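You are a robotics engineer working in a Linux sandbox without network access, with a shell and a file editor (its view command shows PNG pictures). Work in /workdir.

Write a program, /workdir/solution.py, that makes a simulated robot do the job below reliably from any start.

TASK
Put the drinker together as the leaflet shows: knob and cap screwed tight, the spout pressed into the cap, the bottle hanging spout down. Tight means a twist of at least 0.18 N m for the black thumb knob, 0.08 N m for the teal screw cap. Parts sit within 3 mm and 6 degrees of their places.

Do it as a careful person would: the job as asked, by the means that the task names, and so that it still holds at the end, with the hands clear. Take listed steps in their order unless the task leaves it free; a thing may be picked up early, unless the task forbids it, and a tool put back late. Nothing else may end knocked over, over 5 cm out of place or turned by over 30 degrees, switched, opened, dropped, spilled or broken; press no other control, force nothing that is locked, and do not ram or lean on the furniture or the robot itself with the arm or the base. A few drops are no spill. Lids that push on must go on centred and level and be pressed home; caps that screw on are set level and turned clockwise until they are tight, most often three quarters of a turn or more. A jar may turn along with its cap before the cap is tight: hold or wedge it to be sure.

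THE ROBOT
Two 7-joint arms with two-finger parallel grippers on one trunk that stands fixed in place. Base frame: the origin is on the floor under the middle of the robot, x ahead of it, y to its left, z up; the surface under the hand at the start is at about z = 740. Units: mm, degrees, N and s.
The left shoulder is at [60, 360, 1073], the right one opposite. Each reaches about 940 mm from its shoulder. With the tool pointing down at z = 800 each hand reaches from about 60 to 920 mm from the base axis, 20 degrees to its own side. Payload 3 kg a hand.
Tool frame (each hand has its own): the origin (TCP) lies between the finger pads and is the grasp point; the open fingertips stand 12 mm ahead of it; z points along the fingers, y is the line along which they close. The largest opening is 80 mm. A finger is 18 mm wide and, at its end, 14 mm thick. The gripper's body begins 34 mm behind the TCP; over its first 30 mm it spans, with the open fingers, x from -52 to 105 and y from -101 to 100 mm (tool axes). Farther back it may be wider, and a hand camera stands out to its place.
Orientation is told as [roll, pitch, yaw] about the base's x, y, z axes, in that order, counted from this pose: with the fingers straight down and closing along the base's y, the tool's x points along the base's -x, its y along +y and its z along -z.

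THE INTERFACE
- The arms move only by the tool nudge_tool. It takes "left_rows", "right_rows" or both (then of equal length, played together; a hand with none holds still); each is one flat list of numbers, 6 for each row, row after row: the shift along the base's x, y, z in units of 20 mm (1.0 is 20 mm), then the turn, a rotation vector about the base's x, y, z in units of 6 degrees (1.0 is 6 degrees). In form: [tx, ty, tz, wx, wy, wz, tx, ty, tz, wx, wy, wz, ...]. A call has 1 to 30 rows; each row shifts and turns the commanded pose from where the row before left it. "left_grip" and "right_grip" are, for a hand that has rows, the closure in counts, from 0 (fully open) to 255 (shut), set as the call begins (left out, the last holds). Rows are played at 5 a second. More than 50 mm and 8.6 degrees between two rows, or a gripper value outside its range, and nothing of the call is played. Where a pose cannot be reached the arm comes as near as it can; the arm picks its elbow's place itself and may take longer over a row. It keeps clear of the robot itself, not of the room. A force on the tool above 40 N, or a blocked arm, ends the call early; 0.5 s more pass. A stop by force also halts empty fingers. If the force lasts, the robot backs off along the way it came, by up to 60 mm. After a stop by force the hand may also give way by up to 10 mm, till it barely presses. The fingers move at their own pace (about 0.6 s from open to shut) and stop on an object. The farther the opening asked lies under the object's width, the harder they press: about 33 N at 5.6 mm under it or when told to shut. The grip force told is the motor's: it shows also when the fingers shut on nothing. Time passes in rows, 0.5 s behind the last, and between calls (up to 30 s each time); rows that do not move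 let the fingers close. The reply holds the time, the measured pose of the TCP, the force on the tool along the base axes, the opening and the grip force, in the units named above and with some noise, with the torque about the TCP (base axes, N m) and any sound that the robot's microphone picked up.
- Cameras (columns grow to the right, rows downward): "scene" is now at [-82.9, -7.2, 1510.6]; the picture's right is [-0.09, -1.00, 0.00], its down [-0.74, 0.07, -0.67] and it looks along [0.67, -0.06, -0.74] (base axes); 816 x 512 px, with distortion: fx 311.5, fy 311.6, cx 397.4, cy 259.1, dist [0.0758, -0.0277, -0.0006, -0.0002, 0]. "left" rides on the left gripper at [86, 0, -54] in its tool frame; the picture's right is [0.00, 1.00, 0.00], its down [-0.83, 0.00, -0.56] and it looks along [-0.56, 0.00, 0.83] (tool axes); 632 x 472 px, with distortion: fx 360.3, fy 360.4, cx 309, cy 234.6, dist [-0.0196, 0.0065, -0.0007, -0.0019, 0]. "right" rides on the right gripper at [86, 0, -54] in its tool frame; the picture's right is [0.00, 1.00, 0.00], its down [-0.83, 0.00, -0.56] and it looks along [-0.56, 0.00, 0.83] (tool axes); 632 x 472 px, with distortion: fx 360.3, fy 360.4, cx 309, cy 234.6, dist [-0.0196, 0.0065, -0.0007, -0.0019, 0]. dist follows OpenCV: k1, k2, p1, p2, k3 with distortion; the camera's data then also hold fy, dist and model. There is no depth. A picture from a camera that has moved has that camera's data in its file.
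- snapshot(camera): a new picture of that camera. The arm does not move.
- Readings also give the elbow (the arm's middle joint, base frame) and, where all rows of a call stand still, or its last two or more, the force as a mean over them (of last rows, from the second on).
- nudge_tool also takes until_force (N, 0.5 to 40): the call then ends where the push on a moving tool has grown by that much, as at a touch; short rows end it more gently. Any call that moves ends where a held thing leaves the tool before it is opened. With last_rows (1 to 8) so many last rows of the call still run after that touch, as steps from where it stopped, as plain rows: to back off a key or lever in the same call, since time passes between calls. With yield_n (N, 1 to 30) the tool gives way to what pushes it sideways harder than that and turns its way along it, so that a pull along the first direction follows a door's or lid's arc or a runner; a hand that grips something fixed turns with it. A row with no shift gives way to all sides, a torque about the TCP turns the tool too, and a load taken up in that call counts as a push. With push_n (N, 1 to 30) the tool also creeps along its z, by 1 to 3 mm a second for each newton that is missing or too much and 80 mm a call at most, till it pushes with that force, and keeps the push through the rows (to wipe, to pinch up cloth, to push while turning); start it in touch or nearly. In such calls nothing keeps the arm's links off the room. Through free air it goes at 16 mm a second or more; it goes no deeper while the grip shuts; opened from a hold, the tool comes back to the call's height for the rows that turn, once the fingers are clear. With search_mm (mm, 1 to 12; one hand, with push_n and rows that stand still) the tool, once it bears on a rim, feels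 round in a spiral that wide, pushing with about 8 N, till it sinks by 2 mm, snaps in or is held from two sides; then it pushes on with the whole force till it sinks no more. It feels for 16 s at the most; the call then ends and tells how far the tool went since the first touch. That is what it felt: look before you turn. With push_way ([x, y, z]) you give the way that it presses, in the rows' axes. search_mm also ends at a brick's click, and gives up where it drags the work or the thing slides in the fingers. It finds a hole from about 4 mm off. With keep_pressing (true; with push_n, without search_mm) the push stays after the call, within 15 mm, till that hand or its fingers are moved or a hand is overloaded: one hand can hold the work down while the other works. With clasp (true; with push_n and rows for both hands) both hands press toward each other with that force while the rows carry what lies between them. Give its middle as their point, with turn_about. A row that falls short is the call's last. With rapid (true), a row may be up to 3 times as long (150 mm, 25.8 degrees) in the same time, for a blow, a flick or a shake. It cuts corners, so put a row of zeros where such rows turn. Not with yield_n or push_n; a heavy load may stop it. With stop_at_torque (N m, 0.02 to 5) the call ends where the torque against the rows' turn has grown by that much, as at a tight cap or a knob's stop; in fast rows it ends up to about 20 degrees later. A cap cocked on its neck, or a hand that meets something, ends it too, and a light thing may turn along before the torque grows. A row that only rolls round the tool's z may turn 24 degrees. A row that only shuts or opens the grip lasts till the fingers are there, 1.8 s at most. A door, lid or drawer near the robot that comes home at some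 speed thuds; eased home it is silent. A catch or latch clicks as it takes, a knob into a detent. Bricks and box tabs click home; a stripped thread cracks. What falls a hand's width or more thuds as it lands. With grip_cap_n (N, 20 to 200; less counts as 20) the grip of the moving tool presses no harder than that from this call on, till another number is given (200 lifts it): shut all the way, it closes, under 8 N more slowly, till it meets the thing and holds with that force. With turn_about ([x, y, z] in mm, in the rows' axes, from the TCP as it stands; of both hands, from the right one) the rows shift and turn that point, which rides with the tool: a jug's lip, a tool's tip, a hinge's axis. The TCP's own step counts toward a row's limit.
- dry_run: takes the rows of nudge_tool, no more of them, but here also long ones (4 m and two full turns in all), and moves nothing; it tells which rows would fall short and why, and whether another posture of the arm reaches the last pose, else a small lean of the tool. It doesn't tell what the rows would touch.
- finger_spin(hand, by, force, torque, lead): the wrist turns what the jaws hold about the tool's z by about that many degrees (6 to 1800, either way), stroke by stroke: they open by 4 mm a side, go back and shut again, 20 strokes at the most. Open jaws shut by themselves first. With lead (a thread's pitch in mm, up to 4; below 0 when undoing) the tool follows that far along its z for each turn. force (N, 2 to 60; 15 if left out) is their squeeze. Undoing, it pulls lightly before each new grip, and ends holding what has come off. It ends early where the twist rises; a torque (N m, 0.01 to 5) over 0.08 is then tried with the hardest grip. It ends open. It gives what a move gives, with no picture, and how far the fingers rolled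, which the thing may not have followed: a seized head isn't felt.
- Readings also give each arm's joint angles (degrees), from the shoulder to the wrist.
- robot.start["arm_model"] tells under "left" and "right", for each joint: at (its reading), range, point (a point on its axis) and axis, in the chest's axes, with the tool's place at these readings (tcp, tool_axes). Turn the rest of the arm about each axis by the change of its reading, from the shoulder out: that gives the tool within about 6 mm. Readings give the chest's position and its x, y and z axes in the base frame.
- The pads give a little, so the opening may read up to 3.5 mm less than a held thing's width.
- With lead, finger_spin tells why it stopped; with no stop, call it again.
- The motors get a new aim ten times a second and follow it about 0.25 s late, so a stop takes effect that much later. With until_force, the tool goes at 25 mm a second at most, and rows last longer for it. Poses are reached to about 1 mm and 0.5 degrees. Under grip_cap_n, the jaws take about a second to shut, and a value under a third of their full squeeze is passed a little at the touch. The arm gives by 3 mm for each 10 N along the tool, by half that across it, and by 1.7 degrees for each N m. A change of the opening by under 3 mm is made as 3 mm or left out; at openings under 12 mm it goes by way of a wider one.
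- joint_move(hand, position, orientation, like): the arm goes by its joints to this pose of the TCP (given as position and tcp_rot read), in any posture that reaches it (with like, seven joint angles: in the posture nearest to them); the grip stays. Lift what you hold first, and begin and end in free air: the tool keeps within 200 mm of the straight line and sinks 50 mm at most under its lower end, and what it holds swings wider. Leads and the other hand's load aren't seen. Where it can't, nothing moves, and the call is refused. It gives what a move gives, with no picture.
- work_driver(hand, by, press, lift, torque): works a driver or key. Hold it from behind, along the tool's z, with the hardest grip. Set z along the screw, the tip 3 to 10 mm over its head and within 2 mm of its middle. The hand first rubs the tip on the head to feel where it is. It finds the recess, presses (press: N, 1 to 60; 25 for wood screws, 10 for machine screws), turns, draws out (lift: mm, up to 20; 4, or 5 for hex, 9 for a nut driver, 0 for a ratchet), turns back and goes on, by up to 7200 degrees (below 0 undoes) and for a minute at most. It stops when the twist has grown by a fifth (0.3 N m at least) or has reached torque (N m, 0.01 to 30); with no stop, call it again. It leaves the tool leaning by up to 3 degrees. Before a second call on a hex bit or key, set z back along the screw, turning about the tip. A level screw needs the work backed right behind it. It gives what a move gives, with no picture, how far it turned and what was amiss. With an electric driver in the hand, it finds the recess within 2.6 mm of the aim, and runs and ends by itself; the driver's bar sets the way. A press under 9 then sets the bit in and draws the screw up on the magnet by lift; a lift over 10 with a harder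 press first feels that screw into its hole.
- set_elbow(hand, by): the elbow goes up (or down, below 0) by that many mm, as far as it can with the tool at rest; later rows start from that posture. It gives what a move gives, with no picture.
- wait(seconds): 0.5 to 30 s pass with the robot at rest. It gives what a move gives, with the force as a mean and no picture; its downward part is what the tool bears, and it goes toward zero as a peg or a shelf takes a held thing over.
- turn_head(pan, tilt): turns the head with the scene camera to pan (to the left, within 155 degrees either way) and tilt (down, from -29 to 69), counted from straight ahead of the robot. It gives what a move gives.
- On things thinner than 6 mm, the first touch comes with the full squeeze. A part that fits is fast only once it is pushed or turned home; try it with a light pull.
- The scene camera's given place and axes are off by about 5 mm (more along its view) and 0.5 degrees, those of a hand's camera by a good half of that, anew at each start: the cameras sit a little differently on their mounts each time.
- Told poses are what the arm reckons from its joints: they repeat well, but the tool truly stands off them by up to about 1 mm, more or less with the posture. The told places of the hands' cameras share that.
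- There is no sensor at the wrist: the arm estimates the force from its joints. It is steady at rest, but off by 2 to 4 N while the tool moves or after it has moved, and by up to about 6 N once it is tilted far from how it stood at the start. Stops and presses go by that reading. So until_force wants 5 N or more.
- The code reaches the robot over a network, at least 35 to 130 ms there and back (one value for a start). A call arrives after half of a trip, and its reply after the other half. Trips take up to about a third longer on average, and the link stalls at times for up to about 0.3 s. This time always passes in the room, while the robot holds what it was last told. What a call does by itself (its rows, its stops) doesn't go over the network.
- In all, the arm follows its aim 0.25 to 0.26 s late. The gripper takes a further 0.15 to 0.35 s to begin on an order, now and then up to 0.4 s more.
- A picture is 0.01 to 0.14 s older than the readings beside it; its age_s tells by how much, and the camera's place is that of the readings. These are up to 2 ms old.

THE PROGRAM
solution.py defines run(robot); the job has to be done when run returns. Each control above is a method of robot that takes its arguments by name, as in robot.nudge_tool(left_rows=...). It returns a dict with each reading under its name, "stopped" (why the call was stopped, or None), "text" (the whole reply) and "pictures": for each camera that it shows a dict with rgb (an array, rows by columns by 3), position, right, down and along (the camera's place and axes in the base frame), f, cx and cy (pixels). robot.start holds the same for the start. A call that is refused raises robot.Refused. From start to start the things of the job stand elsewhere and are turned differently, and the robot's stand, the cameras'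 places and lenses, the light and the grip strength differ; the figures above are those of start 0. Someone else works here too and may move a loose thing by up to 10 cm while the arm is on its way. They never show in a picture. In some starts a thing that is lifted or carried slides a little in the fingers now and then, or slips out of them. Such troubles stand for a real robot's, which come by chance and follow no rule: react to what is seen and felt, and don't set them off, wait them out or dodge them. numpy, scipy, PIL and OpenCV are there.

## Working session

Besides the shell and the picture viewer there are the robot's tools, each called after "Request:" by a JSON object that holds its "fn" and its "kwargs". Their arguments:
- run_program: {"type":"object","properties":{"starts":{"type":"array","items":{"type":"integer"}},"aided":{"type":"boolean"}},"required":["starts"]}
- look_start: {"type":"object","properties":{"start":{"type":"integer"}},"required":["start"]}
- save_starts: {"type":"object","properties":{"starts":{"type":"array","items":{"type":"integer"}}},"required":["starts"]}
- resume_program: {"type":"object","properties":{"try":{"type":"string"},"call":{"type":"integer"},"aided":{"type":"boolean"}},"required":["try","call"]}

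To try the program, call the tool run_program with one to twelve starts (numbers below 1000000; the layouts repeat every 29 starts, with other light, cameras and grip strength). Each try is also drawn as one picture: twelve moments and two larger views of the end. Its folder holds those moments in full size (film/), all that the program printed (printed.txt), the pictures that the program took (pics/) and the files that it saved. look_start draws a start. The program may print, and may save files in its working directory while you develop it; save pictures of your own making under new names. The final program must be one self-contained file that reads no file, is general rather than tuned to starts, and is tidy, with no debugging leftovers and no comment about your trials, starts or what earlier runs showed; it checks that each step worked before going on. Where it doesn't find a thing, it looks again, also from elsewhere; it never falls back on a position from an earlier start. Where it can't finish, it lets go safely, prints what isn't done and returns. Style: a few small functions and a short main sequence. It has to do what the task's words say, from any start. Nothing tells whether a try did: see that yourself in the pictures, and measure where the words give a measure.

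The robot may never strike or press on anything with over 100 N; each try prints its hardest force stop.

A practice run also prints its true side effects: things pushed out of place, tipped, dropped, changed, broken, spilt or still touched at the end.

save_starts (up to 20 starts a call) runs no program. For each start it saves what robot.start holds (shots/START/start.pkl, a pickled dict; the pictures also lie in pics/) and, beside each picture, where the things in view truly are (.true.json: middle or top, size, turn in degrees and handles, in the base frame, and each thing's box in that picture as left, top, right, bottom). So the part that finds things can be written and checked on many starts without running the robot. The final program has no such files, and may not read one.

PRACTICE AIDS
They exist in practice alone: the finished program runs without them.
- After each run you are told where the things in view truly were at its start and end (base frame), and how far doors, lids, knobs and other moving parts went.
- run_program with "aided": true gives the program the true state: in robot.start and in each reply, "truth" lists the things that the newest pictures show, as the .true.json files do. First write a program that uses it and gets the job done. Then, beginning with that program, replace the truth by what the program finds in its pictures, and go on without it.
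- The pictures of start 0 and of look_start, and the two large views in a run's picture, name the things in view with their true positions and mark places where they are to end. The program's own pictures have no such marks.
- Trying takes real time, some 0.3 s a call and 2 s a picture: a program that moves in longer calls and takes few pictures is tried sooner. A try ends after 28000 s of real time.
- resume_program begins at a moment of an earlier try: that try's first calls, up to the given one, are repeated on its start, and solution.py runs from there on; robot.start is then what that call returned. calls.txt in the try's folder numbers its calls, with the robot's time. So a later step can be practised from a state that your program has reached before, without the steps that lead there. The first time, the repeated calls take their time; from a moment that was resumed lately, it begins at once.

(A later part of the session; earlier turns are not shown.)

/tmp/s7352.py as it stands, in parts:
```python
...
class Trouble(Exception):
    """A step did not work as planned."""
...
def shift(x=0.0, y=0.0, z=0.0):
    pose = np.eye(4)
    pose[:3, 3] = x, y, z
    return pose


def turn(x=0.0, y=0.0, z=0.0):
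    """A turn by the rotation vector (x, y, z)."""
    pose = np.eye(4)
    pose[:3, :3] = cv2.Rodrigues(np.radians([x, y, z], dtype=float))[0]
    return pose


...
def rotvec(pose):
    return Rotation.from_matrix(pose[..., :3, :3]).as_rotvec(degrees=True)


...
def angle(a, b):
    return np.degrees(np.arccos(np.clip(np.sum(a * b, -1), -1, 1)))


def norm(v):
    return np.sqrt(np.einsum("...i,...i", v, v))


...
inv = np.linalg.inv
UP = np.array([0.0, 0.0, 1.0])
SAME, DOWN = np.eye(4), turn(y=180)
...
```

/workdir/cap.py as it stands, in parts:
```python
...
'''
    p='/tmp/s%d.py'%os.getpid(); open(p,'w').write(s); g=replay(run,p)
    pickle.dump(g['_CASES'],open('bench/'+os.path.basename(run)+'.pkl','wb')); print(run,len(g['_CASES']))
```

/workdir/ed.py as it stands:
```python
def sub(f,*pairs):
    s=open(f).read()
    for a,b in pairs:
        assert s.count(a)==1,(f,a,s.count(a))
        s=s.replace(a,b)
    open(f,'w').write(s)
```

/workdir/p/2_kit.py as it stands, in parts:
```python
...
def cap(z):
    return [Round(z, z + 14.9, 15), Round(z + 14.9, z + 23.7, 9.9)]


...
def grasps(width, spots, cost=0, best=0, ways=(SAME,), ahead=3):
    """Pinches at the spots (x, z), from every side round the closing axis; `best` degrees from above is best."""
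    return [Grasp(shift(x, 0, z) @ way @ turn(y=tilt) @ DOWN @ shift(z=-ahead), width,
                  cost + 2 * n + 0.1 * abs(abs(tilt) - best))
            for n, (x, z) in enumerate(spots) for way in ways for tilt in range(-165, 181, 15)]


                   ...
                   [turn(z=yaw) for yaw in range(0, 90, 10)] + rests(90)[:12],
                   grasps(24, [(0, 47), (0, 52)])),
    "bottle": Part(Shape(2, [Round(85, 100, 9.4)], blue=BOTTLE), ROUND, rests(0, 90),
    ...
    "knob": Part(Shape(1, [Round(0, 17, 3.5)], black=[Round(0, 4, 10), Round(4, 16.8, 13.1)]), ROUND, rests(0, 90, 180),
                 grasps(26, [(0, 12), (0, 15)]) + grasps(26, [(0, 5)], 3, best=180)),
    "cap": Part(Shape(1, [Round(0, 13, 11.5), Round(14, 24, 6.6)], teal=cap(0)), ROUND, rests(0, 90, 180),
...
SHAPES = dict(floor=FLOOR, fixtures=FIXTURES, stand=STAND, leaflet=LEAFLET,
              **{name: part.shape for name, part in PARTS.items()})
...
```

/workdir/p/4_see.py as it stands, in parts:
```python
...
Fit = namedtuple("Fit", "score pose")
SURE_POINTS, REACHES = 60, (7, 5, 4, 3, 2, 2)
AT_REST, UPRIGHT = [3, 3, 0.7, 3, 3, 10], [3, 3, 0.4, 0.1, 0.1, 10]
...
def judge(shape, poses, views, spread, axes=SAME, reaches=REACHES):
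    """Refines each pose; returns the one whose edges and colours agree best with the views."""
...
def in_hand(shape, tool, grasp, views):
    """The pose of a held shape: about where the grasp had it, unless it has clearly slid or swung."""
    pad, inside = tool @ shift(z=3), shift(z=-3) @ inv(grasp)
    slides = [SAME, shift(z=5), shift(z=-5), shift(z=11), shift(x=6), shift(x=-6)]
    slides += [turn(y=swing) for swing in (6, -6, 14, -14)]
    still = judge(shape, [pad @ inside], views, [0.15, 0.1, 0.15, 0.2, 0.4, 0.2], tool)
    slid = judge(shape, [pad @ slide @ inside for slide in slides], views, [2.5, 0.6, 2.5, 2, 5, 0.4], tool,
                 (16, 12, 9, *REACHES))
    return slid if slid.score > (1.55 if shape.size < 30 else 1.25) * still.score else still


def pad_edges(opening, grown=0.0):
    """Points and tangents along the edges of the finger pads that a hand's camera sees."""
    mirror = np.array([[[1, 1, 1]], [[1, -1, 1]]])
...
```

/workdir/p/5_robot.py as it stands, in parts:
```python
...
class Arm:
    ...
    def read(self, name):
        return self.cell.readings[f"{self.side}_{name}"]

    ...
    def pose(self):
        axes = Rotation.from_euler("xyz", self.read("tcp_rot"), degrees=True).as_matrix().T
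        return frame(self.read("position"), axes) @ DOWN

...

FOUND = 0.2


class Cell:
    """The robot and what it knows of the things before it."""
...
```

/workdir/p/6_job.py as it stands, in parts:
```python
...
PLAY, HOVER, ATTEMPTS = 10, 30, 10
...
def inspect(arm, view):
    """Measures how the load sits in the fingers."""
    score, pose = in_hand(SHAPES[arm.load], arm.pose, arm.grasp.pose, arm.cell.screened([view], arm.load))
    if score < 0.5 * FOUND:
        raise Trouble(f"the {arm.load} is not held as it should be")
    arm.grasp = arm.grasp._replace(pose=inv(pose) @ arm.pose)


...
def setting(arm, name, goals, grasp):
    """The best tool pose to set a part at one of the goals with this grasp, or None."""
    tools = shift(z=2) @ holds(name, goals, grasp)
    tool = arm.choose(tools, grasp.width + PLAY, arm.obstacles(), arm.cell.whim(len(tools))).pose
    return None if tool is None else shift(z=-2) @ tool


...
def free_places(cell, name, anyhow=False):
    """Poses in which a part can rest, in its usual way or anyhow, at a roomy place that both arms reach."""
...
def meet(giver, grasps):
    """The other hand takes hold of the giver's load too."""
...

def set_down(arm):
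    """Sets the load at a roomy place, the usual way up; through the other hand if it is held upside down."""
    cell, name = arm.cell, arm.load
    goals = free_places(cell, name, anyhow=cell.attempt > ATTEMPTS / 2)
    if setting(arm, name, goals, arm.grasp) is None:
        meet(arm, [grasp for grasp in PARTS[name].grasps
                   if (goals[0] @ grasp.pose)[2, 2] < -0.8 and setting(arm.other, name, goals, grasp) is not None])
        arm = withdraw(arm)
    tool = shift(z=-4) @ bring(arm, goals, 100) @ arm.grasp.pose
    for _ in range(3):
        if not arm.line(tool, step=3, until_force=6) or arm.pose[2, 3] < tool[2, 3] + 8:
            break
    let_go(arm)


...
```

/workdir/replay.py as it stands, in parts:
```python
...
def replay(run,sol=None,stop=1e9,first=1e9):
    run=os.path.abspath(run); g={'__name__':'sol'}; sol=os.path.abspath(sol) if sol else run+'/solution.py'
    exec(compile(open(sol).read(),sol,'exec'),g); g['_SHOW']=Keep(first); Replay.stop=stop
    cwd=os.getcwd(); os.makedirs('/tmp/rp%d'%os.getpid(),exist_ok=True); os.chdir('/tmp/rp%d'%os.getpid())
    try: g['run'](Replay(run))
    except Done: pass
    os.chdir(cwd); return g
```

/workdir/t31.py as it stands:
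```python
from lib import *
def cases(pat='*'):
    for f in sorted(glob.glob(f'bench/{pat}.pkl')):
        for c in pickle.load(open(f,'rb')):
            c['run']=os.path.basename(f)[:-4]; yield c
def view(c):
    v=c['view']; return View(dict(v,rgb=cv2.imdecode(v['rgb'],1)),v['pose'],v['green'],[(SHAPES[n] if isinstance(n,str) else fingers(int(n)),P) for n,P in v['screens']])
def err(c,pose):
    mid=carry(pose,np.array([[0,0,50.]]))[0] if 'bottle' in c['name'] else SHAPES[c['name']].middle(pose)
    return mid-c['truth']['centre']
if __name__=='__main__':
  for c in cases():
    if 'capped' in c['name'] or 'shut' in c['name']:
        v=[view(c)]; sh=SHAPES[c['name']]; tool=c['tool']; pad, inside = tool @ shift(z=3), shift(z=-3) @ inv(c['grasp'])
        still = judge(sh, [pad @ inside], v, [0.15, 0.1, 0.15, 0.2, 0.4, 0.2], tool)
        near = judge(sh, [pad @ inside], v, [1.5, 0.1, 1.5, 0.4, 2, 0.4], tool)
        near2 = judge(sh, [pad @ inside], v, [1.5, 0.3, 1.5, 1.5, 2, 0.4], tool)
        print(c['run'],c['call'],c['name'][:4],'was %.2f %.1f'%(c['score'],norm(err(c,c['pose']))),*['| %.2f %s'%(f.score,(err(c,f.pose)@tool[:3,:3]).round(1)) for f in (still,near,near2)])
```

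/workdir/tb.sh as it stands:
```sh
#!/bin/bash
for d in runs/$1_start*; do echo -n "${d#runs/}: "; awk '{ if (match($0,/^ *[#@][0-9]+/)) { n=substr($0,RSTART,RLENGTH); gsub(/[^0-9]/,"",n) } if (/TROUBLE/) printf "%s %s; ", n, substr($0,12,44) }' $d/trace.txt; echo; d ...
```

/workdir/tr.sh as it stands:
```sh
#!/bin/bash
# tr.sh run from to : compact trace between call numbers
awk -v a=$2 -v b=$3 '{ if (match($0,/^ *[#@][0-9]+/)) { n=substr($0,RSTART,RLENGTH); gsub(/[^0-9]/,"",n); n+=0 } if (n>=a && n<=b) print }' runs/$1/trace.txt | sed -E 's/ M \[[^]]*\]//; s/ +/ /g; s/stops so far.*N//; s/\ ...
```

Request:
{"fn": "run_program", "kwargs": {"starts": [89,93,106,116,117,120,121,123,124,125,127,128], "aided": true}}

```text
start 89: the program ran to its end; ended at 1140 s after 547 calls; force stops 0; side effects: none; picture: runs/027_start89/film.png
truly, at the start (base frame, mm): steel drip dish middle [454.0, 42.0, 764.0], turned -76.0 degrees; square wooden sleeve middle [619.0, -171.0, 785.0], turned -112.0 degrees; ring bracket middle [478.0, 249.0, 766.0], turned -64.0 degrees; drinker bottle middle [465.0, -106.0, 807.0], turned -60.0 degrees; black thumb knob middle [707.0, 212.0, 765.0], turned 126.0 degrees; teal screw cap middle [669.0, -11.0, 769.0], turned -162.0 degrees; steel spout middle [445.0, -19.0, 765.0], turned 105.0 degrees; drinker stand middle [573.0, 10.0, 814.0], turned -90.0 degrees; drinker kit board middle [573.0, 10.0, 759.0], turned -90.0 degrees; drinker leaflet middle [861.0, 27.0, 873.0], turned -96.0 degrees
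truly, at the end (base frame, mm): steel drip dish middle [558.0, 10.0, 778.0], turned -167.0 degrees; square wooden sleeve middle [611.0, 9.0, 799.0], turned -1.0 degrees; ring bracket middle [578.0, 10.0, 843.0], turned -91.0 degrees; drinker bottle middle [557.0, 10.0, 889.0], turned 27.0 degrees; black thumb knob middle [611.0, 9.0, 867.0], turned 84.0 degrees; steel spout middle [557.0, 10.0, 815.0], turned 124.0 degrees
Trouble: the dish is no longer where it was
Trouble: the sleeve slipped out of the fingers
Trouble: the other hand cannot take the sleeve
The drinker is put together.
real 1897s cpu 136s

start 93: the program ran to its end; ended at 870 s after 397 calls; force stops 0; side effects: none; picture: runs/027_start93/film.png
truly, at the start (base frame, mm): steel drip dish middle [464.0, 64.0, 764.0], turned 28.0 degrees; square wooden sleeve middle [354.0, 24.0, 785.0], turned 140.0 degrees; ring bracket middle [632.0, 216.0, 760.0], turned 100.0 degrees; drinker bottle middle [404.0, -403.0, 807.0], turned -97.0 degrees; black thumb knob middle [431.0, 132.0, 765.0], turned -131.0 degrees; teal screw cap middle [355.0, -254.0, 769.0], turned 161.0 degrees; steel spout middle [594.0, -93.0, 765.0], turned 71.0 degrees; drinker stand middle [473.0, -90.0, 814.0], turned -90.0 degrees; drinker leaflet middle [755.0, -59.0, 873.0], turned -86.0 degrees; drinker kit board middle [473.0, -90.0, 759.0], turned -90.0 degrees
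truly, at the end (base frame, mm): steel drip dish middle [457.0, -90.0, 778.0], turned -93.0 degrees; square wooden sleeve middle [511.0, -90.0, 799.0], turned 89.0 degrees; ring bracket middle [479.0, -91.0, 843.0], turned -91.0 degrees; drinker bottle middle [459.0, -91.0, 889.0], turned 10.0 degrees; black thumb knob middle [511.0, -91.0, 867.0], turned 175.0 degrees; steel spout middle [459.0, -91.0, 815.0], turned 92.0 degrees
The drinker is put together.
real 1707s cpu 90s

start 106: the program ran to its end; ended at 749 s after 531 calls; force stops 0; side effects: drinker holder on the floor; picture: runs/027_start106/film.png
truly, at the start (base frame, mm): steel drip dish middle [440.0, 107.0, 764.0], turned -64.0 degrees; square wooden sleeve middle [510.0, 223.0, 785.0], turned 91.0 degrees; ring bracket middle [394.0, -77.0, 754.0], turned 90.0 degrees; drinker bottle middle [499.0, -334.0, 807.0], turned -14.0 degrees; black thumb knob middle [557.0, 296.0, 765.0], turned -145.0 degrees; teal screw cap middle [646.0, 57.0, 769.0], turned -127.0 degrees; steel spout middle [583.0, -197.0, 765.0], turned 32.0 degrees; drinker stand middle [523.0, -40.0, 814.0], turned -90.0 degrees; drinker kit board middle [523.0, -40.0, 759.0], turned -90.0 degrees; drinker leaflet middle [818.0, -67.0, 873.0], turned -95.0 degrees
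truly, at the end (base frame, mm): steel drip dish middle [507.0, -39.0, 778.0], turned 179.0 degrees; square wooden sleeve middle [561.0, -39.0, 799.0], turned 90.0 degrees; drinker bottle middle [499.0, -334.0, 807.0], turned -14.0 degrees; black thumb knob middle [557.0, 296.0, 765.0], turned -145.0 degrees; teal screw cap middle [646.0, 57.0, 769.0], turned -127.0 degrees; steel spout middle [582.0, -195.0, 765.0], turned 114.0 degrees
Trouble: the bracket slipped out of the fingers
Trouble: the bracket was not found
Trouble: the bracket was not found
Trouble: the bracket was not found
Trouble: the bracket was not found
Trouble: the bracket was not found
Trouble: the bracket was not found
Trouble: the bracket was not found
Trouble: the bracket was not found
Trouble: the bracket was not found
Not done: set the bracket on the post, screw the knob tight, screw the cap tight, press the spout into the cap, hang the bottle
real 1486s cpu 110s

start 116: the program ran to its end; ended at 933 s after 423 calls; force stops 0; side effects: none; picture: runs/027_start116/film.png
truly, at the start (base frame, mm): steel drip dish middle [686.0, 183.0, 764.0], turned -135.0 degrees; square wooden sleeve middle [541.0, 263.0, 785.0], turned 131.0 degrees; ring bracket middle [526.0, 190.0, 773.0], turned 78.0 degrees; drinker bottle middle [448.0, -219.0, 807.0], turned 101.0 degrees; black thumb knob middle [688.0, -54.0, 765.0], turned 35.0 degrees; teal screw cap middle [631.0, -295.0, 769.0], turned 88.0 degrees; steel spout middle [590.0, -360.0, 765.0], turned -142.0 degrees; drinker stand middle [573.0, -40.0, 814.0], turned -90.0 degrees; drinker leaflet middle [875.0, -82.0, 873.0], turned -96.0 degrees; drinker kit board middle [573.0, -40.0, 759.0], turned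 -90.0 degrees
truly, at the end (base frame, mm): steel drip dish middle [557.0, -40.0, 778.0], turned 90.0 degrees; square wooden sleeve middle [611.0, -41.0, 799.0], turned 89.0 degrees; ring bracket middle [579.0, -40.0, 843.0], turned -91.0 degrees; drinker bottle middle [558.0, -40.0, 889.0], turned -148.0 degrees; black thumb knob middle [611.0, -41.0, 867.0], turned 11.0 degrees; steel spout middle [558.0, -40.0, 815.0], turned 99.0 degrees
The drinker is put together.
real 1703s cpu 91s

start 117: the program ran to its end; ended at 959 s after 410 calls; force stops 0; side effects: none; picture: runs/027_start117/film.png
truly, at the start (base frame, mm): steel drip dish middle [434.0, 132.0, 764.0], turned 58.0 degrees; square wooden sleeve middle [404.0, -116.0, 785.0], turned -90.0 degrees; ring bracket middle [592.0, 301.0, 766.0], turned -96.0 degrees; drinker bottle middle [461.0, -187.0, 807.0], turned -41.0 degrees; black thumb knob middle [619.0, -47.0, 765.0], turned -31.0 degrees; teal screw cap middle [388.0, 47.0, 769.0], turned 22.0 degrees; steel spout middle [658.0, -209.0, 765.0], turned 23.0 degrees; drinker stand middle [523.0, -40.0, 814.0], turned -90.0 degrees; drinker kit board middle [523.0, -40.0, 759.0], turned -90.0 degrees; drinker leaflet middle [832.0, -20.0, 873.0], turned -96.0 degrees
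truly, at the end (base frame, mm): steel drip dish middle [507.0, -40.0, 778.0], turned -63.0 degrees; ring bracket middle [528.0, -40.0, 843.0], turned -91.0 degrees; drinker bottle middle [508.0, -40.0, 889.0], turned 13.0 degrees; black thumb knob middle [561.0, -40.0, 867.0], turned -72.0 degrees; steel spout middle [508.0, -40.0, 815.0], turned 115.0 degrees
The drinker is put together.
real 1641s cpu 100s

start 120: the program ran to its end; ended at 900 s after 397 calls; force stops 0; side effects: none; picture: runs/027_start120/film.png
truly, at the start (base frame, mm): steel drip dish middle [436.0, -135.0, 764.0], turned 174.0 degrees; square wooden sleeve middle [692.0, -24.0, 785.0], turned 116.0 degrees; ring bracket middle [528.0, 216.0, 773.0], turned -107.0 degrees; drinker bottle middle [553.0, 121.0, 807.0], turned -25.0 degrees; black thumb knob middle [690.0, 102.0, 765.0], turned 34.0 degrees; teal screw cap middle [504.0, -256.0, 769.0], turned 175.0 degrees; steel spout middle [548.0, -124.0, 765.0], turned 127.0 degrees; drinker stand middle [573.0, -40.0, 814.0], turned -90.0 degrees; drinker kit board middle [573.0, -40.0, 759.0], turned -90.0 degrees; drinker leaflet middle [871.0, -29.0, 873.0], turned -91.0 degrees
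truly, at the end (base frame, mm): steel drip dish middle [557.0, -40.0, 778.0], turned -66.0 degrees; square wooden sleeve middle [611.0, -40.0, 799.0], turned 179.0 degrees; ring bracket middle [578.0, -40.0, 843.0], turned -91.0 degrees; drinker bottle middle [558.0, -40.0, 889.0], turned 9.0 degrees; black thumb knob middle [611.0, -40.0, 867.0], turned 11.0 degrees; steel spout middle [558.0, -40.0, 815.0], turned 101.0 degrees
The drinker is put together.
real 1789s cpu 102s

start 121: the program ran to its end; ended at 899 s after 393 calls; force stops 0; side effects: none; picture: runs/027_start121/film.png
truly, at the start (base frame, mm): steel drip dish middle [793.0, -63.0, 764.0], turned -94.0 degrees; square wooden sleeve middle [619.0, 160.0, 785.0], turned -8.0 degrees; ring bracket middle [741.0, 226.0, 766.0], turned -15.0 degrees; drinker bottle middle [666.0, -107.0, 807.0], turned 140.0 degrees; black thumb knob middle [576.0, -29.0, 765.0], turned -98.0 degrees; teal screw cap middle [703.0, 137.0, 769.0], turned -33.0 degrees; steel spout middle [565.0, -106.0, 765.0], turned 19.0 degrees; drinker stand middle [673.0, 10.0, 814.0], turned -90.0 degrees; drinker kit board middle [673.0, 10.0, 759.0], turned -90.0 degrees
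truly, at the end (base frame, mm): steel drip dish middle [658.0, 10.0, 778.0], turned 55.0 degrees; square wooden sleeve middle [711.0, 10.0, 799.0], turned 89.0 degrees; ring bracket middle [678.0, 10.0, 843.0], turned -91.0 degrees; drinker bottle middle [657.0, 10.0, 889.0], turned 160.0 degrees; black thumb knob middle [711.0, 10.0, 867.0], turned -165.0 degrees; steel spout middle [657.0, 10.0, 815.0], turned 153.0 degrees
The drinker is put together.
real 1658s cpu 86s

start 123: the program ran to its end; ended at 990 s after 426 calls; force stops 0; side effects: none; picture: runs/027_start123/film.png
truly, at the start (base frame, mm): steel drip dish middle [583.0, 239.0, 764.0], turned 153.0 degrees; square wooden sleeve middle [523.0, -150.0, 785.0], turned -149.0 degrees; ring bracket middle [425.0, 246.0, 766.0], turned -112.0 degrees; drinker bottle middle [378.0, 33.0, 807.0], turned -113.0 degrees; black thumb knob middle [516.0, 311.0, 765.0], turned -142.0 degrees; teal screw cap middle [521.0, 94.0, 769.0], turned -70.0 degrees; steel spout middle [589.0, -287.0, 765.0], turned 10.0 degrees; drinker stand middle [523.0, 10.0, 814.0], turned -90.0 degrees; drinker kit board middle [523.0, 10.0, 759.0], turned -90.0 degrees; drinker leaflet middle [813.0, -2.0, 873.0], turned -89.0 degrees
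truly, at the end (base frame, mm): steel drip dish middle [507.0, 11.0, 778.0], turned 31.0 degrees; ring bracket middle [528.0, 10.0, 843.0], turned -91.0 degrees; drinker bottle middle [508.0, 10.0, 889.0], turned 116.0 degrees; black thumb knob middle [561.0, 9.0, 867.0], turned 150.0 degrees; steel spout middle [508.0, 10.0, 815.0], turned 160.0 degrees
The drinker is put together.
real 1759s cpu 106s

start 124: the program ran to its end; ended at 896 s after 396 calls; force stops 0; side effects: none; picture: runs/027_start124/film.png
truly, at the start (base frame, mm): steel drip dish middle [486.0, -27.0, 764.0], turned -66.0 degrees; square wooden sleeve middle [722.0, -270.0, 785.0], turned -51.0 degrees; ring bracket middle [564.0, 117.0, 766.0], turned -5.0 degrees; drinker bottle middle [548.0, -302.0, 807.0], turned -125.0 degrees; black thumb knob middle [715.0, 8.0, 765.0], turned -90.0 degrees; teal screw cap middle [676.0, -331.0, 769.0], turned 93.0 degrees; steel spout middle [754.0, -147.0, 765.0], turned -155.0 degrees; drinker stand middle [623.0, -90.0, 814.0], turned -90.0 degrees; drinker kit board middle [623.0, -90.0, 759.0], turned -90.0 degrees; drinker leaflet middle [916.0, -107.0, 873.0], turned -94.0 degrees
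truly, at the end (base frame, mm): steel drip dish middle [607.0, -90.0, 778.0], turned 8.0 degrees; square wooden sleeve middle [662.0, -90.0, 799.0], turned -90.0 degrees; ring bracket middle [629.0, -90.0, 843.0], turned -91.0 degrees; drinker bottle middle [608.0, -90.0, 889.0], turned 58.0 degrees; black thumb knob middle [661.0, -90.0, 867.0], turned -115.0 degrees; steel spout middle [608.0, -90.0, 815.0], turned 101.0 degrees
The drinker is put together.
real 1772s cpu 95s

start 125: the program ran to its end; ended at 835 s after 365 calls; force stops 0; side effects: none; picture: runs/027_start125/film.png
truly, at the start (base frame, mm): steel drip dish middle [515.0, 0.0, 764.0], turned -112.0 degrees; square wooden sleeve middle [577.0, 156.0, 785.0], turned -7.0 degrees; ring bracket middle [625.0, 416.0, 766.0], turned 135.0 degrees; drinker bottle middle [686.0, -127.0, 807.0], turned -46.0 degrees; black thumb knob middle [730.0, 319.0, 765.0], turned -107.0 degrees; teal screw cap middle [539.0, -163.0, 769.0], turned -36.0 degrees; steel spout middle [760.0, -35.0, 765.0], turned -164.0 degrees; drinker stand middle [623.0, 60.0, 814.0], turned -90.0 degrees; drinker kit board middle [623.0, 60.0, 759.0], turned -90.0 degrees
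truly, at the end (base frame, mm): steel drip dish middle [607.0, 59.0, 778.0], turned 158.0 degrees; ring bracket middle [629.0, 60.0, 843.0], turned -91.0 degrees; drinker bottle middle [608.0, 60.0, 889.0], turned -13.0 degrees; black thumb knob middle [661.0, 59.0, 867.0], turned -146.0 degrees; steel spout middle [608.0, 60.0, 815.0], turned 152.0 degrees
The drinker is put together.
real 1556s cpu 81s

start 127: the program ran to its end; ended at 1086 s after 625 calls; force stops 2, the hardest at 40 N; side effects: none; picture: runs/027_start127/film.png
truly, at the start (base frame, mm): steel drip dish middle [733.0, 5.0, 764.0], turned 96.0 degrees; square wooden sleeve middle [750.0, -143.0, 785.0], turned -148.0 degrees; ring bracket middle [629.0, 301.0, 766.0], turned -171.0 degrees; drinker bottle middle [677.0, 76.0, 807.0], turned -163.0 degrees; black thumb knob middle [754.0, 228.0, 765.0], turned 122.0 degrees; teal screw cap middle [686.0, -327.0, 769.0], turned -141.0 degrees; steel spout middle [517.0, -76.0, 765.0], turned -143.0 degrees; drinker stand middle [623.0, -40.0, 814.0], turned -90.0 degrees; drinker kit board middle [623.0, -40.0, 759.0], turned -90.0 degrees; drinker leaflet middle [912.0, -143.0, 873.0], turned -87.0 degrees
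truly, at the end (base frame, mm): steel drip dish middle [608.0, -40.0, 778.0], turned -99.0 degrees; square wooden sleeve middle [553.0, 121.0, 769.0], turned 38.0 degrees; ring bracket middle [629.0, 301.0, 766.0], turned -171.0 degrees; drinker bottle middle [677.0, 76.0, 807.0], turned -163.0 degrees; black thumb knob middle [754.0, 228.0, 765.0], turned 122.0 degrees; teal screw cap middle [686.0, -327.0, 769.0], turned -141.0 degrees; steel spout middle [518.0, -77.0, 765.0], turned -54.0 degrees
Trouble: the sleeve does not go into its place
Trouble: the right arm has no clear way
Trouble: the other hand cannot take the sleeve
Trouble: the other hand cannot take the sleeve
Trouble: the right arm has no clear way
Trouble: the other hand cannot take the sleeve
Trouble: the sleeve cannot be taken the right way
Trouble: the sleeve cannot be taken the right way
Trouble: the sleeve cannot be taken the right way
Trouble: the sleeve cannot be taken the right way
Not done: slide the sleeve over the post, set the bracket on the post, screw the knob tight, screw the cap tight, press the spout into the cap, hang the bottle
real 1877s cpu 201s

start 128: the program ran to its end; ended at 886 s after 376 calls; force stops 0; side effects: none; picture: runs/027_start128/film.png
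truly, at the start (base frame, mm): steel drip dish middle [549.0, 194.0, 764.0], turned 139.0 degrees; square wooden sleeve middle [530.0, 32.0, 785.0], turned 9.0 degrees; ring bracket middle [592.0, 318.0, 766.0], turned -104.0 degrees; drinker bottle middle [593.0, 119.0, 807.0], turned 105.0 degrees; black thumb knob middle [744.0, 278.0, 765.0], turned 126.0 degrees; teal screw cap middle [675.0, -255.0, 769.0], turned 58.0 degrees; steel spout middle [760.0, -105.0, 765.0], turned -18.0 degrees; drinker stand middle [623.0, 10.0, 814.0], turned -90.0 degrees; drinker kit board middle [623.0, 10.0, 759.0], turned -90.0 degrees; drinker leaflet middle [916.0, 108.0, 873.0], turned -87.0 degrees
truly, at the end (base frame, mm): steel drip dish middle [608.0, 10.0, 778.0], turned -72.0 degrees; square wooden sleeve middle [661.0, 9.0, 799.0], turned -1.0 degrees; ring bracket middle [628.0, 10.0, 843.0], turned -91.0 degrees; drinker bottle middle [608.0, 11.0, 889.0], turned -120.0 degrees; black thumb knob middle [661.0, 9.0, 867.0], turned 86.0 degrees; steel spout middle [608.0, 11.0, 815.0], turned 174.0 degrees
The drinker is put together.
real 1710s cpu 88s
```

```bash
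cd /workdir && ./tb.sh 027 | cut -c1-260; ./tr.sh 027_start106 130 150 170;  echo; ./tr.sh 027_start127 88 135 200
```

```text
027_start106: 157 the bracket slipped out of the fingers; 199 the bracket was not found; 240 the bracket was not found; 281 the bracket was not found; 322 the bracket was not found; 363 the bracket was not found; 404 the bracket was not found; 445 the bracket 
027_start116: 
027_start117: 
027_start120: 
027_start121: 
027_start123: 
027_start124: 
027_start125: 
027_start127: 106 joint_move was refused: it found no way ther; 130 the sleeve does not go into its place; 164 joint_move was refused: it found no way ther; 181 the right arm has no clear way; 182 joint_move was refused: it found no way ther; 198 the other han
027_start128: 
027_start89: 83 the dish is no longer where it was; 165 the sleeve slipped out of the fingers; 195 the other hand cannot take the sleeve; 196 joint_move was refused: it found no way ther; 
027_start93: 
 #130 joint l [594.9 -38.9 941.9] [0.1 5. 179.8] F [-1.1 -1.1 0. ] op 33.8 
 @132 judge sleeve n2 v2 score 0.38 err [0.1 0.1 -0.3] tilt 0/0 at [561. -39. 799.]
 #133 joint l [560.6 140.1 1143.9] [0.2 21.8 0.2] F [-0.5 1.6 -0.4] op 33.8 
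 #136 joint r [561.3 -220.3 1143.9] [-0.1 22. 0. ] F [1.3 1.5 -1.1] op 70.0 
 @138 judge bracket n1 v2 score 0.58 err [0.1 -0.1 -0.4] tilt 4/4 at [394. -77. 754.]
 @138 judge bottle n1 v2 score 0.51 err [0.9 -1.4 -2.4] tilt 0/0 at [499. -334. 807.]
 @138 judge knob n1 v2 score 0.61 err [-1. 0.8 -1.4] tilt 3/0 at [557. 296. 765.]
 @138 judge cap n1 v2 score 0.77 err [0.6 0.5 -1.7] tilt 1/0 at [646. 57. 769.]
 @138 judge spout n1 v2 score 0.47 err [0.7 -2.5 -2.7] tilt 93/90 at [582. -195. 765.]
 #139 joint l [519.7 380.5 1107.2] [0.1 -0.2 0. ] F [-0.5 1. -0.2] op 33.8 
 #140 joint r [364.6 -60.5 896.9] [0. 4.8 -29.9] F [0.9 3.4 0.4] op 70.0 
 #143 joint r [410.2 -106.4 897. ] [-0.1 5. 119.9] F [0.7 2.7 -0.9] op 70.0 
 @145 judge bracket n17 v2 score 0.60 err [-0.4 0.3 0.6] tilt 4/4 at [394. -77. 754.]
 plan bracket right cost 7.5 w28 at [2.1 1.2 30.1] dir [-0.7 0. -0.7]
 #146 nudge r [410.2 -106.4 897. ] [-0.1 5. 119.9] F [0.7 2.8 -1. ] op 38.0 {'right_grip': 133} 
 #147 joint r [359.6 -77.8 892.8] [0.1 40.6 -180. ] F [-3.5 0. 1.1] op 38.0 
 #148 joint r [359.7 -77.9 801.1] [0.2 41. 179.9] F [-4.5 0.6 1.2] op 38.0 
 @150 judge bracket n1 v1 score 0.68 err [-0.5 0.4 0. ] tilt 4/4 at [394. -77. 754.]

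 #88 joint r [719.4 -159.4 929.5] [0.1 5.2 30.1] F [-0.6 -0.4 0. ] op 49.7 
 #91 joint r [777.3 -159.6 928.8] [-0.2 4.9 150.1] F [-1.5 -1.8 -0.3] op 49.7 
 @93 judge sleeve n15 v2 score 0.57 err [-0.1 0.1 0.2] tilt 0/0 at [750. -143. 785.]
 plan sleeve right cost 11.6 w24 at [2.6 0. 48.5] dir [-0.9 0. -0.5]
 #94 nudge r [777.3 -159.6 928.9] [-0.2 4.9 150. ] F [-1.5 -1.7 -0.2] op 33.7 {'right_grip': 146} 
 #95 nudge r [777.4 -159.5 932.6] [-0.2 4.9 150. ] F [0.1 -1.2 -1. ] op 33.7 
 #96 joint r [747.5 -144.5 932. ] [0.3 59.9 -147.8] F [0.1 0. 0.7] op 33.7 
 #97 joint r [748.5 -144.7 836.4] [-0.1 60.1 -148.1] F [-1.3 -1. 1.7] op 33.7 
 @99 judge sleeve n1 v1 score 0.49 err [0.3 0.5 0. ] tilt 0/0 at [750. -143. 785.]
 #100 joint r [747.9 -144.4 827.6] [-0.2 59.9 -148.2] F [-1.1 -0.4 2. ] op 33.7 
 #101 nudge r [748.4 -143.9 806.2] [-0.2 60. -148.1] F [-1.3 0. 2.2] op 33.7 {'until_force': 8} 
 #102 nudge r [748.4 -143.9 806.1] [-0.2 60. -148.1] F [-1.3 0.6 2.6] op 23.8 {'right_grip': 255} 
 #103 nudge r [747.5 -143.9 835.9] [-0.2 59.9 -148.1] F [-1.5 0.5 0.2] op 23.8 
 @105 judge sleeve n0 v1 score 0.53 err [0.5 0.3 -0.3] tilt 0/0 at [749. -143. 815.]
 in hand sleeve: origin [-41.5 -0.1 26.5] change [-0.2 -0.1 -0.1] turn [-0. 0. 0.1]
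 #106 nudge r [747.9 -144. 951.5] [-0.1 59.8 -148.1] F [-1.3 -0.3 0.5] op 23.8 
 REFUSED joint_move {'hand': 'right', 'position': [658.4193258076301, -39.77584647089564, 951.8282994797643], 'orientation': [0.11865074079840696, 59.99531954606667, -179.78803050494662], 'like': [23.
!! TROUBLE joint_move was refused: it found no way there; nothing moved
 #108 nudge r [742.1 -133.5 951.1] [27.7 48.9 -105.7] F [-0.3 0.4 1.1] op 23.8 
 #109 nudge r [733.9 -120.1 950.7] [37.4 31.4 -78.8] F [-1.5 -0.8 0.8] op 23.8 
 #110 nudge r [725.1 -106.2 946.7] [37.9 13.2 -56.8] F [-1.7 0.5 0.7] op 23.8 
 #111 nudge r [713.4 -95.3 942.9] [31.4 -2.5 -35.2] F [0.4 -1.4 -0.3] op 23.8 
 #112 nudge r [701.9 -85.9 939.1] [19.4 -13.9 -10.6] F [-0.5 -0.8 0.1] op 23.8 
 #113 nudge r [690.3 -78.7 935.3] [3.5 -18.5 17. ] F [0.8 -0.8 -2.1] op 23.8 
 #114 nudge r [681. -74.3 932.7] [-12.6 -14.9 45.1] F [0. -0.8 -0.3] op 23.8 
 #115 nudge r [673.5 -70.7 932.3] [-25.3 -4. 70.1] F [-0.2 -0.7 -0.2] op 23.8 
 #116 nudge r [667.5 -66.8 933.9] [-32.1 11.7 92. ] F [-1.6 0.1 -0.2] op 23.8 
 #117 nudge r [663.9 -61.4 937.6] [-32.7 29.2 113.7] F [0.2 -0.6 0.3] op 23.8 
 #118 nudge r [661.7 -52.7 944.4] [-24.8 47. 139.8] F [-0.4 -0.8 -1.4] op 23.8 
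 #119 nudge r [658.2 -39.9 952.4] [0.1 59.9 -179.7] F [-1.3 0. 0.2] op 23.8 
 #120 joint r [658.3 -40.5 951.5] [0.2 59.9 -179.8] F [-0.2 1.2 0.1] op 23.8 
 #121 joint r [659.3 -40.2 930.4] [0.6 60.1 -179.5] F [-0.7 -0.7 0.5] op 23.5 
 @123 judge sleeve n0 v1 score 0.13 err [-2.5 -0.2 -14.5] tilt 4/53 at [660. -40. 924.]
 in hand sleeve: origin [-43.7 0.4 21.4] change [-2.3 0.5 -5.2] turn [-1.7 -3.9 0.1]
 @123 judge stand n1 v1 score 0.11 err [-0.5 -0.3 -0.1] tilt 0/0 at [623. -39. 814.]
 #124 joint r [660.5 -39.5 927.1] [-1.7 63.6 -179.7] F [-0.1 -0.5 1.4] op 23.5 
 @126 judge sleeve n0 v1 score 0.14 err [-4.1 1.2 -13.8] tilt 1/49 at [662. -40. 921.]
 in hand sleeve: origin [-44.5 -0.7 18.7] change [-0.8 -1.2 -2.7] turn [2. -0.5 0.1]
 @126 judge stand n1 v1 score 0.18 err [0.2 -0. 0. ] tilt 0/0 at [623. -39. 814.]
 #127 joint r [663.4 -39.5 927.2] [0.4 64.4 -179.7] F [-2.1 -0.7 0.9] op 23.5 
 #128 nudge r [663.4 -39.2 899.2] [0.3 64.4 -179.7] F [-0.8 0.1 1. ] op 23.5 {'until_force': 6} row 9: touch
 #129 nudge r [654.2 -36.6 890. ] [1.5 63. -179.2] F [-1.1 -0.7 2.1] op 23.8 {'push_n': 10, 'push_way': [-0.0, -0.0, -1.0], 'search_mm': 4} the right tool went since the first touch: [-9.1, 2.7, -9.1]
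 #130 nudge r [654.1 -36.4 890. ] [1.4 63. -179.3] F [-0.8 -0.3 1.9] op 23.8 {'until_force': 6} row 3: touch
!! TROUBLE the sleeve does not go into its place
 #131 nudge l [519.9 380. 1106.7] [0. -0.2 0. ] F [0.1 -0.4 -0.7] op 79.6 {'left_grip': 0} 
 #132 nudge r [655.1 -36.4 931.6] [1.4 63. -179.3] F [0. 0.2 -0.4] op 23.5 
 #133 joint r [555.2 119.7 932.4] [0.4 64.3 -179.8] F [-0.6 0.4 1. ] op 23.5 
 #134 joint r [555.3 120. 905.3] [0.3 64.3 -179.9] F [-1.3 0.6 -0.1] op 23.5 
 #135 nudge r [555.5 119.5 800.4] [0.4 64.3 -179.8] F [-1.4 0.8 1.9] op 23.8 {'until_force': 6} 
```

```bash
cd /workdir && ./tr.sh 027_start127 136 270 170 | grep -v "nudge\|judge \(bra\|bot\|kno\|cap\|spo\)" | cut -c1-130| head -90; ./tr.sh 027_start106 150 158 170
```

```text
 #139 joint r [520. -419.9 1106.8] [-0.1 -0.1 0.1] F [-1. 0.6 0.3] op 34.8 
 #140 joint l [660.1 139.9 1143.7] [0.1 21.9 0.1] F [0.2 2.4 -0.8] op 79.6 
 #143 joint r [660.3 -219.2 1143.4] [-0.1 22.1 0. ] F [-0.5 -0.4 0.3] op 34.8 
 @145 judge sleeve n1 v2 score 0.08 err [-17.4 -0.4 12.2] tilt 4/90 at [572. 119. 769.]
 @145 judge sleeve n17 v2 score 0.48 err [-1.4 -0.6 1.3] tilt 90/90 at [572. 119. 769.]
 #146 joint r [519.8 -420.5 1106.8] [-0.1 0. -0.2] F [-1. 0. 0.] op 34.8 
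 #147 joint l [554. 147.2 914.1] [0.2 4.9 -60.1] F [-0.7 0.8 0.5] op 79.6 
 #150 joint l [553.5 89.5 914.1] [-0.1 4.7 59.8] F [-0.5 1.6 -0.8] op 79.6 
 @152 judge sleeve n15 v2 score 0.51 err [-0.7 -0.3 -0.1] tilt 90/90 at [572. 119. 769.]
 plan sleeve None
 plan sleeve None
 plan sleeve left cost 13.8 w24 at [2.9 0. 46.2] dir [-1. 0. 0.3]
 #154 joint l [553.4 118.2 891.6] [-0.1 14.8 -0.4] F [-0.2 1.2 0.5] op 33.9 
 #155 joint l [553.5 118.8 801.8] [0. 15. -0.2] F [-0.7 0.6 0. ] op 33.9 
 @157 judge sleeve n1 v1 score 0.67 err [-0.4 -0.2 -0.5] tilt 90/90 at [572. 119. 769.]
 #158 joint l [553.4 118.8 793.3] [0. 15. -0.2] F [-0.4 0.5 0.3] op 33.9 
 @163 judge sleeve n0 v1 score 0.55 err [-0.5 -0.2 -0.9] tilt 90/90 at [572. 119. 799.]
 in hand sleeve: origin [-45.5 0. -9.1] change [-0. 0. -0.] turn [0.1 0. -0. ]
 REFUSED joint_move {'hand': 'left', 'position': [580.0, 170.24613744300768, 1021.8282994797643], 'orientation': [-135.0, -89.9999
!! TROUBLE joint_move was refused: it found no way there; nothing moved
 #178 joint l [579.9 170.3 1021.8] [-48.3 -89.8 -41.7] F [0.1 -0.5 -1.1] op 23.8 
 @180 judge sleeve n0 v1 score 0.52 err [-0. -0.9 0.3] tilt 165/15 at [580. 173. 1040.]
 in hand sleeve: origin [-45.5 0. -9.1] change [0. -0. 0.1] turn [-0. 0.1 0. ]
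!! TROUBLE the right arm has no clear way
 REFUSED joint_move {'hand': 'left', 'position': [580.0, 170.24613744300768, 1021.8282994797643], 'orientation': [45.0, 90.0, 135.
!! TROUBLE joint_move was refused: it found no way there; nothing moved
 #196 joint l [580.3 169.9 1021.6] [60.1 90. 150.3] F [0.6 0.2 -1.8] op 23.8 
 @198 judge sleeve n0 v1 score 0.61 err [0.3 -1.2 -0.9] tilt 15/165 at [580. 173. 1004.]
 in hand sleeve: origin [-45.5 0. -9. ] change [0. 0. 0.] turn [0. 0. 0.]
!! TROUBLE the other hand cannot take the sleeve
 #200 joint l [579.9 170.2 1022. ] [-90.3 75.2 -0.1] F [0.1 -0.2 -0.6] op 23.8 
 @202 judge sleeve n0 v1 score 0.52 err [-0.4 -0.9 -1. ] tilt 21/159 at [585. 173. 1005.]
 in hand sleeve: origin [-45.5 0. -9.1] change [0. -0. -0.] turn [0. -0. 0.]
!! TROUBLE the other hand cannot take the sleeve
 REFUSED joint_move {'hand': 'left', 'position': [580.0, 170.24613744300768, 1021.8282994797643], 'orientation': [-135.0, -89.9999
!! TROUBLE joint_move was refused: it found no way there; nothing moved
 #217 joint l [580.4 170.1 1021.8] [87.5 -90. -177.4] F [0.8 -0.8 -1.2] op 23.8 
 @219 judge sleeve n0 v1 score 0.52 err [0.4 -1.1 0.4] tilt 165/15 at [580. 173. 1040.]
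 in hand sleeve: origin [-45.5 0. -9. ] change [-0. -0. 0.] turn [-0. 0. 0.]
!! TROUBLE the right arm has no clear way
 REFUSED joint_move {'hand': 'left', 'position': [580.0, 170.24613744300768, 1021.8282994797643], 'orientation': [-89.999999999999
!! TROUBLE joint_move was refused: it found no way there; nothing moved
 #235 joint l [579.6 170.8 1021.2] [-89.7 74.9 0.5] F [1.4 -0.5 -1.3] op 23.8 
 @237 judge sleeve n0 v1 score 0.52 err [-0.6 -0.3 -0.6] tilt 21/159 at [585. 173. 1004.]
 in hand sleeve: origin [-45.5 0. -9.1] change [0. 0. -0.] turn [0. -0. 0.]
!! TROUBLE the other hand cannot take the sleeve
 #239 joint l [563.2 136.1 911.7] [-0.1 14.9 -60.2] F [0.2 1.2 0.3] op 23.8 
 #240 joint l [563.7 136. 871.9] [0.1 14.9 -60. ] F [0.7 0.7 0.3] op 23.8 
 #245 joint l [660.2 140.3 1143.6] [-0.2 22.1 0. ] F [0.7 -0.3 0. ] op 33.7 
 #248 joint r [660.8 -220. 1143.7] [-0.2 22. 0. ] F [-0.2 0.2 0. ] op 64.7 
 @250 judge sleeve n1 v2 score 0.46 err [-1.1 -1.2 0.9] tilt 90/90 at [573. 121. 769.]
 #251 joint r [520. -420. 1106.6] [0. 0. -0.3] F [-0.3 1.1 0.2] op 64.7 
 #252 joint l [572.9 153.8 912.2] [0.1 5. -89.9] F [0. 0.4 -0.1] op 33.7 
 #255 joint l [601.3 103.3 912.7] [-0.2 4.9 150.1] F [-0.2 0.3 -0.7] op 33.7 
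 @257 judge sleeve n15 v2 score 0.48 err [-0.5 -0.6 -0.6] tilt 90/90 at [573. 121. 769.]
 plan sleeve None
 plan sleeve None
 plan sleeve left cost 15.1 w24 at [2.9 0. 47.8] dir [-1. 0. -0.3]
 #259 joint l [562.8 137.3 891.5] [-0.4 -14.8 -59.7] F [0.8 0.5 0.2] op 33.7 
 #260 joint l [563. 136.9 801.7] [-0.3 -15. -60. ] F [1.1 0.2 -0.2] op 33.7 
 @262 judge sleeve n1 v1 score 0.65 err [-0.1 -1. -0.5] tilt 90/90 at [573. 121. 769.]
 #263 joint l [562.9 136.9 793.5] [-0.3 -15. -60. ] F [1. 0.6 0.4] op 33.7 
 @268 judge sleeve n0 v1 score 0.48 err [0.4 -1. -0.5] tilt 90/90 at [572. 121. 799.]
 in hand sleeve: origin [-45.4 0.1 14.8] change [-0.2 0.1 -0.3] turn [-0.1 0. -0.2]
 #270 joint l [572.6 139.8 891.7] [0.2 -15.2 -90.2] F [0.9 0.3 -0.2] op 23.8 
 @150 judge bracket n1 v1 score 0.68 err [-0.5 0.4 0. ] tilt 4/4 at [394. -77. 754.]
 #151 joint r [359.7 -78. 792.9] [0.2 41. 179.9] F [-3.8 0.3 2.8] op 38.0 
 #152 nudge r [359.6 -78.1 770.3] [0.2 41. 179.9] F [-3.8 1.6 3.1] op 38.0 {'until_force': 8} 
 #153 nudge r [359.2 -78.1 770.7] [0.2 40.5 179.8] F [-4.2 1.1 1.2] op 26.8 {'right_grip': 255} 
 #154 nudge r [359. -78.2 800.9] [0.2 40.4 179.8] F [-3.9 0.5 1.8] op 26.8 
 @156 judge bracket n0 v1 score 0.66 err [0.2 -0. -0.2] tilt 4/4 at [393. -77. 784.]
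 in hand bracket: origin [-19.5 -0.7 23.3] change [-0. 0.5 0.3] turn [0.7 0.3 -0.8]
 #157 nudge r [359.4 -77.6 921.5] [0.2 40.4 179.9] F [-3.6 -1.2 -0.1] op 0.0 heard: thud | row 5: the held thing left the tool; the commanded pose is now the measured one
!! TROUBLE the bracket slipped out of the fingers
 #158 nudge l [519.6 379.7 1107.2] [0.1 -0.1 0. ] F [-0.7 -1.3 0.9] op 43.8 {'left_grip': 115} 
```

```bash
cd /workdir && python3 - <<'E'
from ed import sub
sub('p/4_see.py',
("SURE_POINTS, REACHES = 60, (7, 5, 4, 3, 2, 2)","FOUND, SURE_POINTS, REACHES = 0.2, 60, (7, 5, 4, 3, 2, 2)"),
("""    slides = [SAME, shift(z=5), shift(z=-5), shift(z=11), shift(x=6), shift(x=-6)]
    slides += [turn(y=swing) for swing in (6, -6, 14, -14)]
    still = judge(shape, [pad @ inside], views, [0.15, 0.1, 0.15, 0.2, 0.4, 0.2], tool)
    slid = judge(shape, [pad @ slide @ inside for slide in slides], views, [2.5, 0.6, 2.5, 2, 5, 0.4], tool,
                 (16, 12, 9, *REACHES))
""","""    still = judge(shape, [pad @ inside], views, [0.15, 0.1, 0.15, 0.2, 0.4, 0.2], tool)
    moves = [SAME, shift(z=5), shift(z=-5), shift(z=11), shift(x=6), shift(x=-6)]
    for swings in (6, -6, 14, -14), range(-100, 101, 10):
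        moves += [turn(y=swing) for swing in swings]
        slid = judge(shape, pad @ moves @ inside, views, [2.5, 0.6, 2.5, 2, 5, 0.4], tool, (16, 12, 9, *REACHES))
        if max(slid.score, still.score) > FOUND:
            break
"""))
sub('p/5_robot.py',("FOUND = 0.2\n\n\n",""))
sub('p/2_kit.py',
("grasps(24, [(0, 47), (0, 52)])),","grasps(24, [(0, 47), (0, 52)]) + grasps(24, [(0, 47)], 3, ahead=6)),"),
("""                 grasps(26, [(0, 12), (0, 15)]) + grasps(26, [(0, 5)], 3, best=180)),""",
"""                 grasps(26, [(0, 12), (0, 15)]) + grasps(26, [(0, 5)], 3, best=180) + grasps(26, [(0, 10)], 5, ahead=6)),"""))
sub('p/6_job.py',
('''    arm.grasp = arm.grasp._replace(pose=inv(pose) @ arm.pose)
''','''    swing, arm.grasp = norm(rotvec(inv(pose) @ arm.load_pose)), arm.grasp._replace(pose=inv(pose) @ arm.pose)
    if swing > 15:
        raise Trouble(f"the {arm.load} has swung in the fingers")
'''),
('''def set_down(arm):
    """Sets the load at a roomy place, the usual way up; through the other hand if it is held upside down."""
    cell, name = arm.cell, arm.load
    goals = free_places(cell, name, anyhow=cell.attempt > ATTEMPTS / 2)
    if setting(arm, name, goals, arm.grasp) is None:
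        meet(''','''def set_down(arm, anyhow=False):
    """Sets the load at a roomy place: the usual way up, else anyhow if that will do, else through the other hand."""
    cell, name = arm.cell, arm.load
    for goals in free_places(cell, name), free_places(cell, name, anyhow):
        if setting(arm, name, goals, arm.grasp) is not None:
            break
    else:
        goals = free_places(cell, name)
        meet('''),
("""            set_down(arm)


def persist""","""            set_down(arm, anyhow=True)


def persist"""))
E
OMP_NUM_THREADS=1 timeout 500 python3 - <<'E'
import subprocess,re
s=open('/workdir/cap.py').read().replace("g=replay(run,p)","g=replay(run,p,int(os.environ.get('STOP',1e9)))")
open('/workdir/cap.py','w').write(s)
E
STOP=127 OMP_NUM_THREADS=1 timeout 500 python3 cap.py runs/027_start127; cat > t48.py <<'E'
from t31 import *
for c in cases():
    if c['score']<.22 and c['truth']:
        t=time.time(); f=in_hand(SHAPES[c['name']],c['tool'],c['grasp'],[view(c)])
        print(c['run'],c['call'],c['name'],'was %.2f now %.2f'%(c['score'],f.score),err(c,f.pose),angle(f.pose[:3,2],UP),c['truth']['tilt'],time.time()-t)
E
OMP_NUM_THREADS=1 python3 t48.py
```

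```text
runs/027_start127 5
024_start28 63 dish was 0.22 now 0.22 [-0.38 -0.24 -0.41] 0.8611769378269795 0 1.0688660144805908
024_start36 106 dish was 0.21 now 0.25 [-0.36  0.04 -0.99] 3.5969735972036085 5 0.7316150665283203
024_start36 111 dish was 0.22 now 0.22 [ 0.28  0.25 -0.6 ] 0.4313211951357958 3 0.6631596088409424
024_start36 343 cap was 0.20 now 0.20 [ 0.   -0.26 -0.59] 0.3733379304188814 1 0.5296156406402588
024_start37 89 dish was 0.14 now 0.14 [-0.15  0.53  0.55] 0.12473114700270056 0 1.4102413654327393
024_start37 94 dish was 0.21 now 0.21 [-0.08  0.12 -0.1 ] 0.9760807943488196 0 0.3866267204284668
024_start41 76 dish was 0.22 now 0.22 [-1.16  1.1  -0.65] 0.09183265599627004 0 0.4379451274871826
026_start114 68 dish was 0.21 now 0.21 [0.11 0.33 0.53] 0.2414815144063756 0 0.4476463794708252
026_start115 62 dish was 0.21 now 0.21 [0.03 0.58 1.01] 0.29785768883003183 0 0.4891073703765869
027_start127 63 dish was 0.21 now 0.21 [-0.06 -0.05 -0.49] 0.5029766233074269 0 0.4639253616333008
027_start127 123 sleeve was 0.13 now 0.28 [ 13.02  -0.44 -10.96] 36.34584833965931 53 1.2665021419525146
027_start127 126 sleeve was 0.14 now 0.24 [-13.33   0.92  11.17] 95.10672963378906 49 1.7251484394073486
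```

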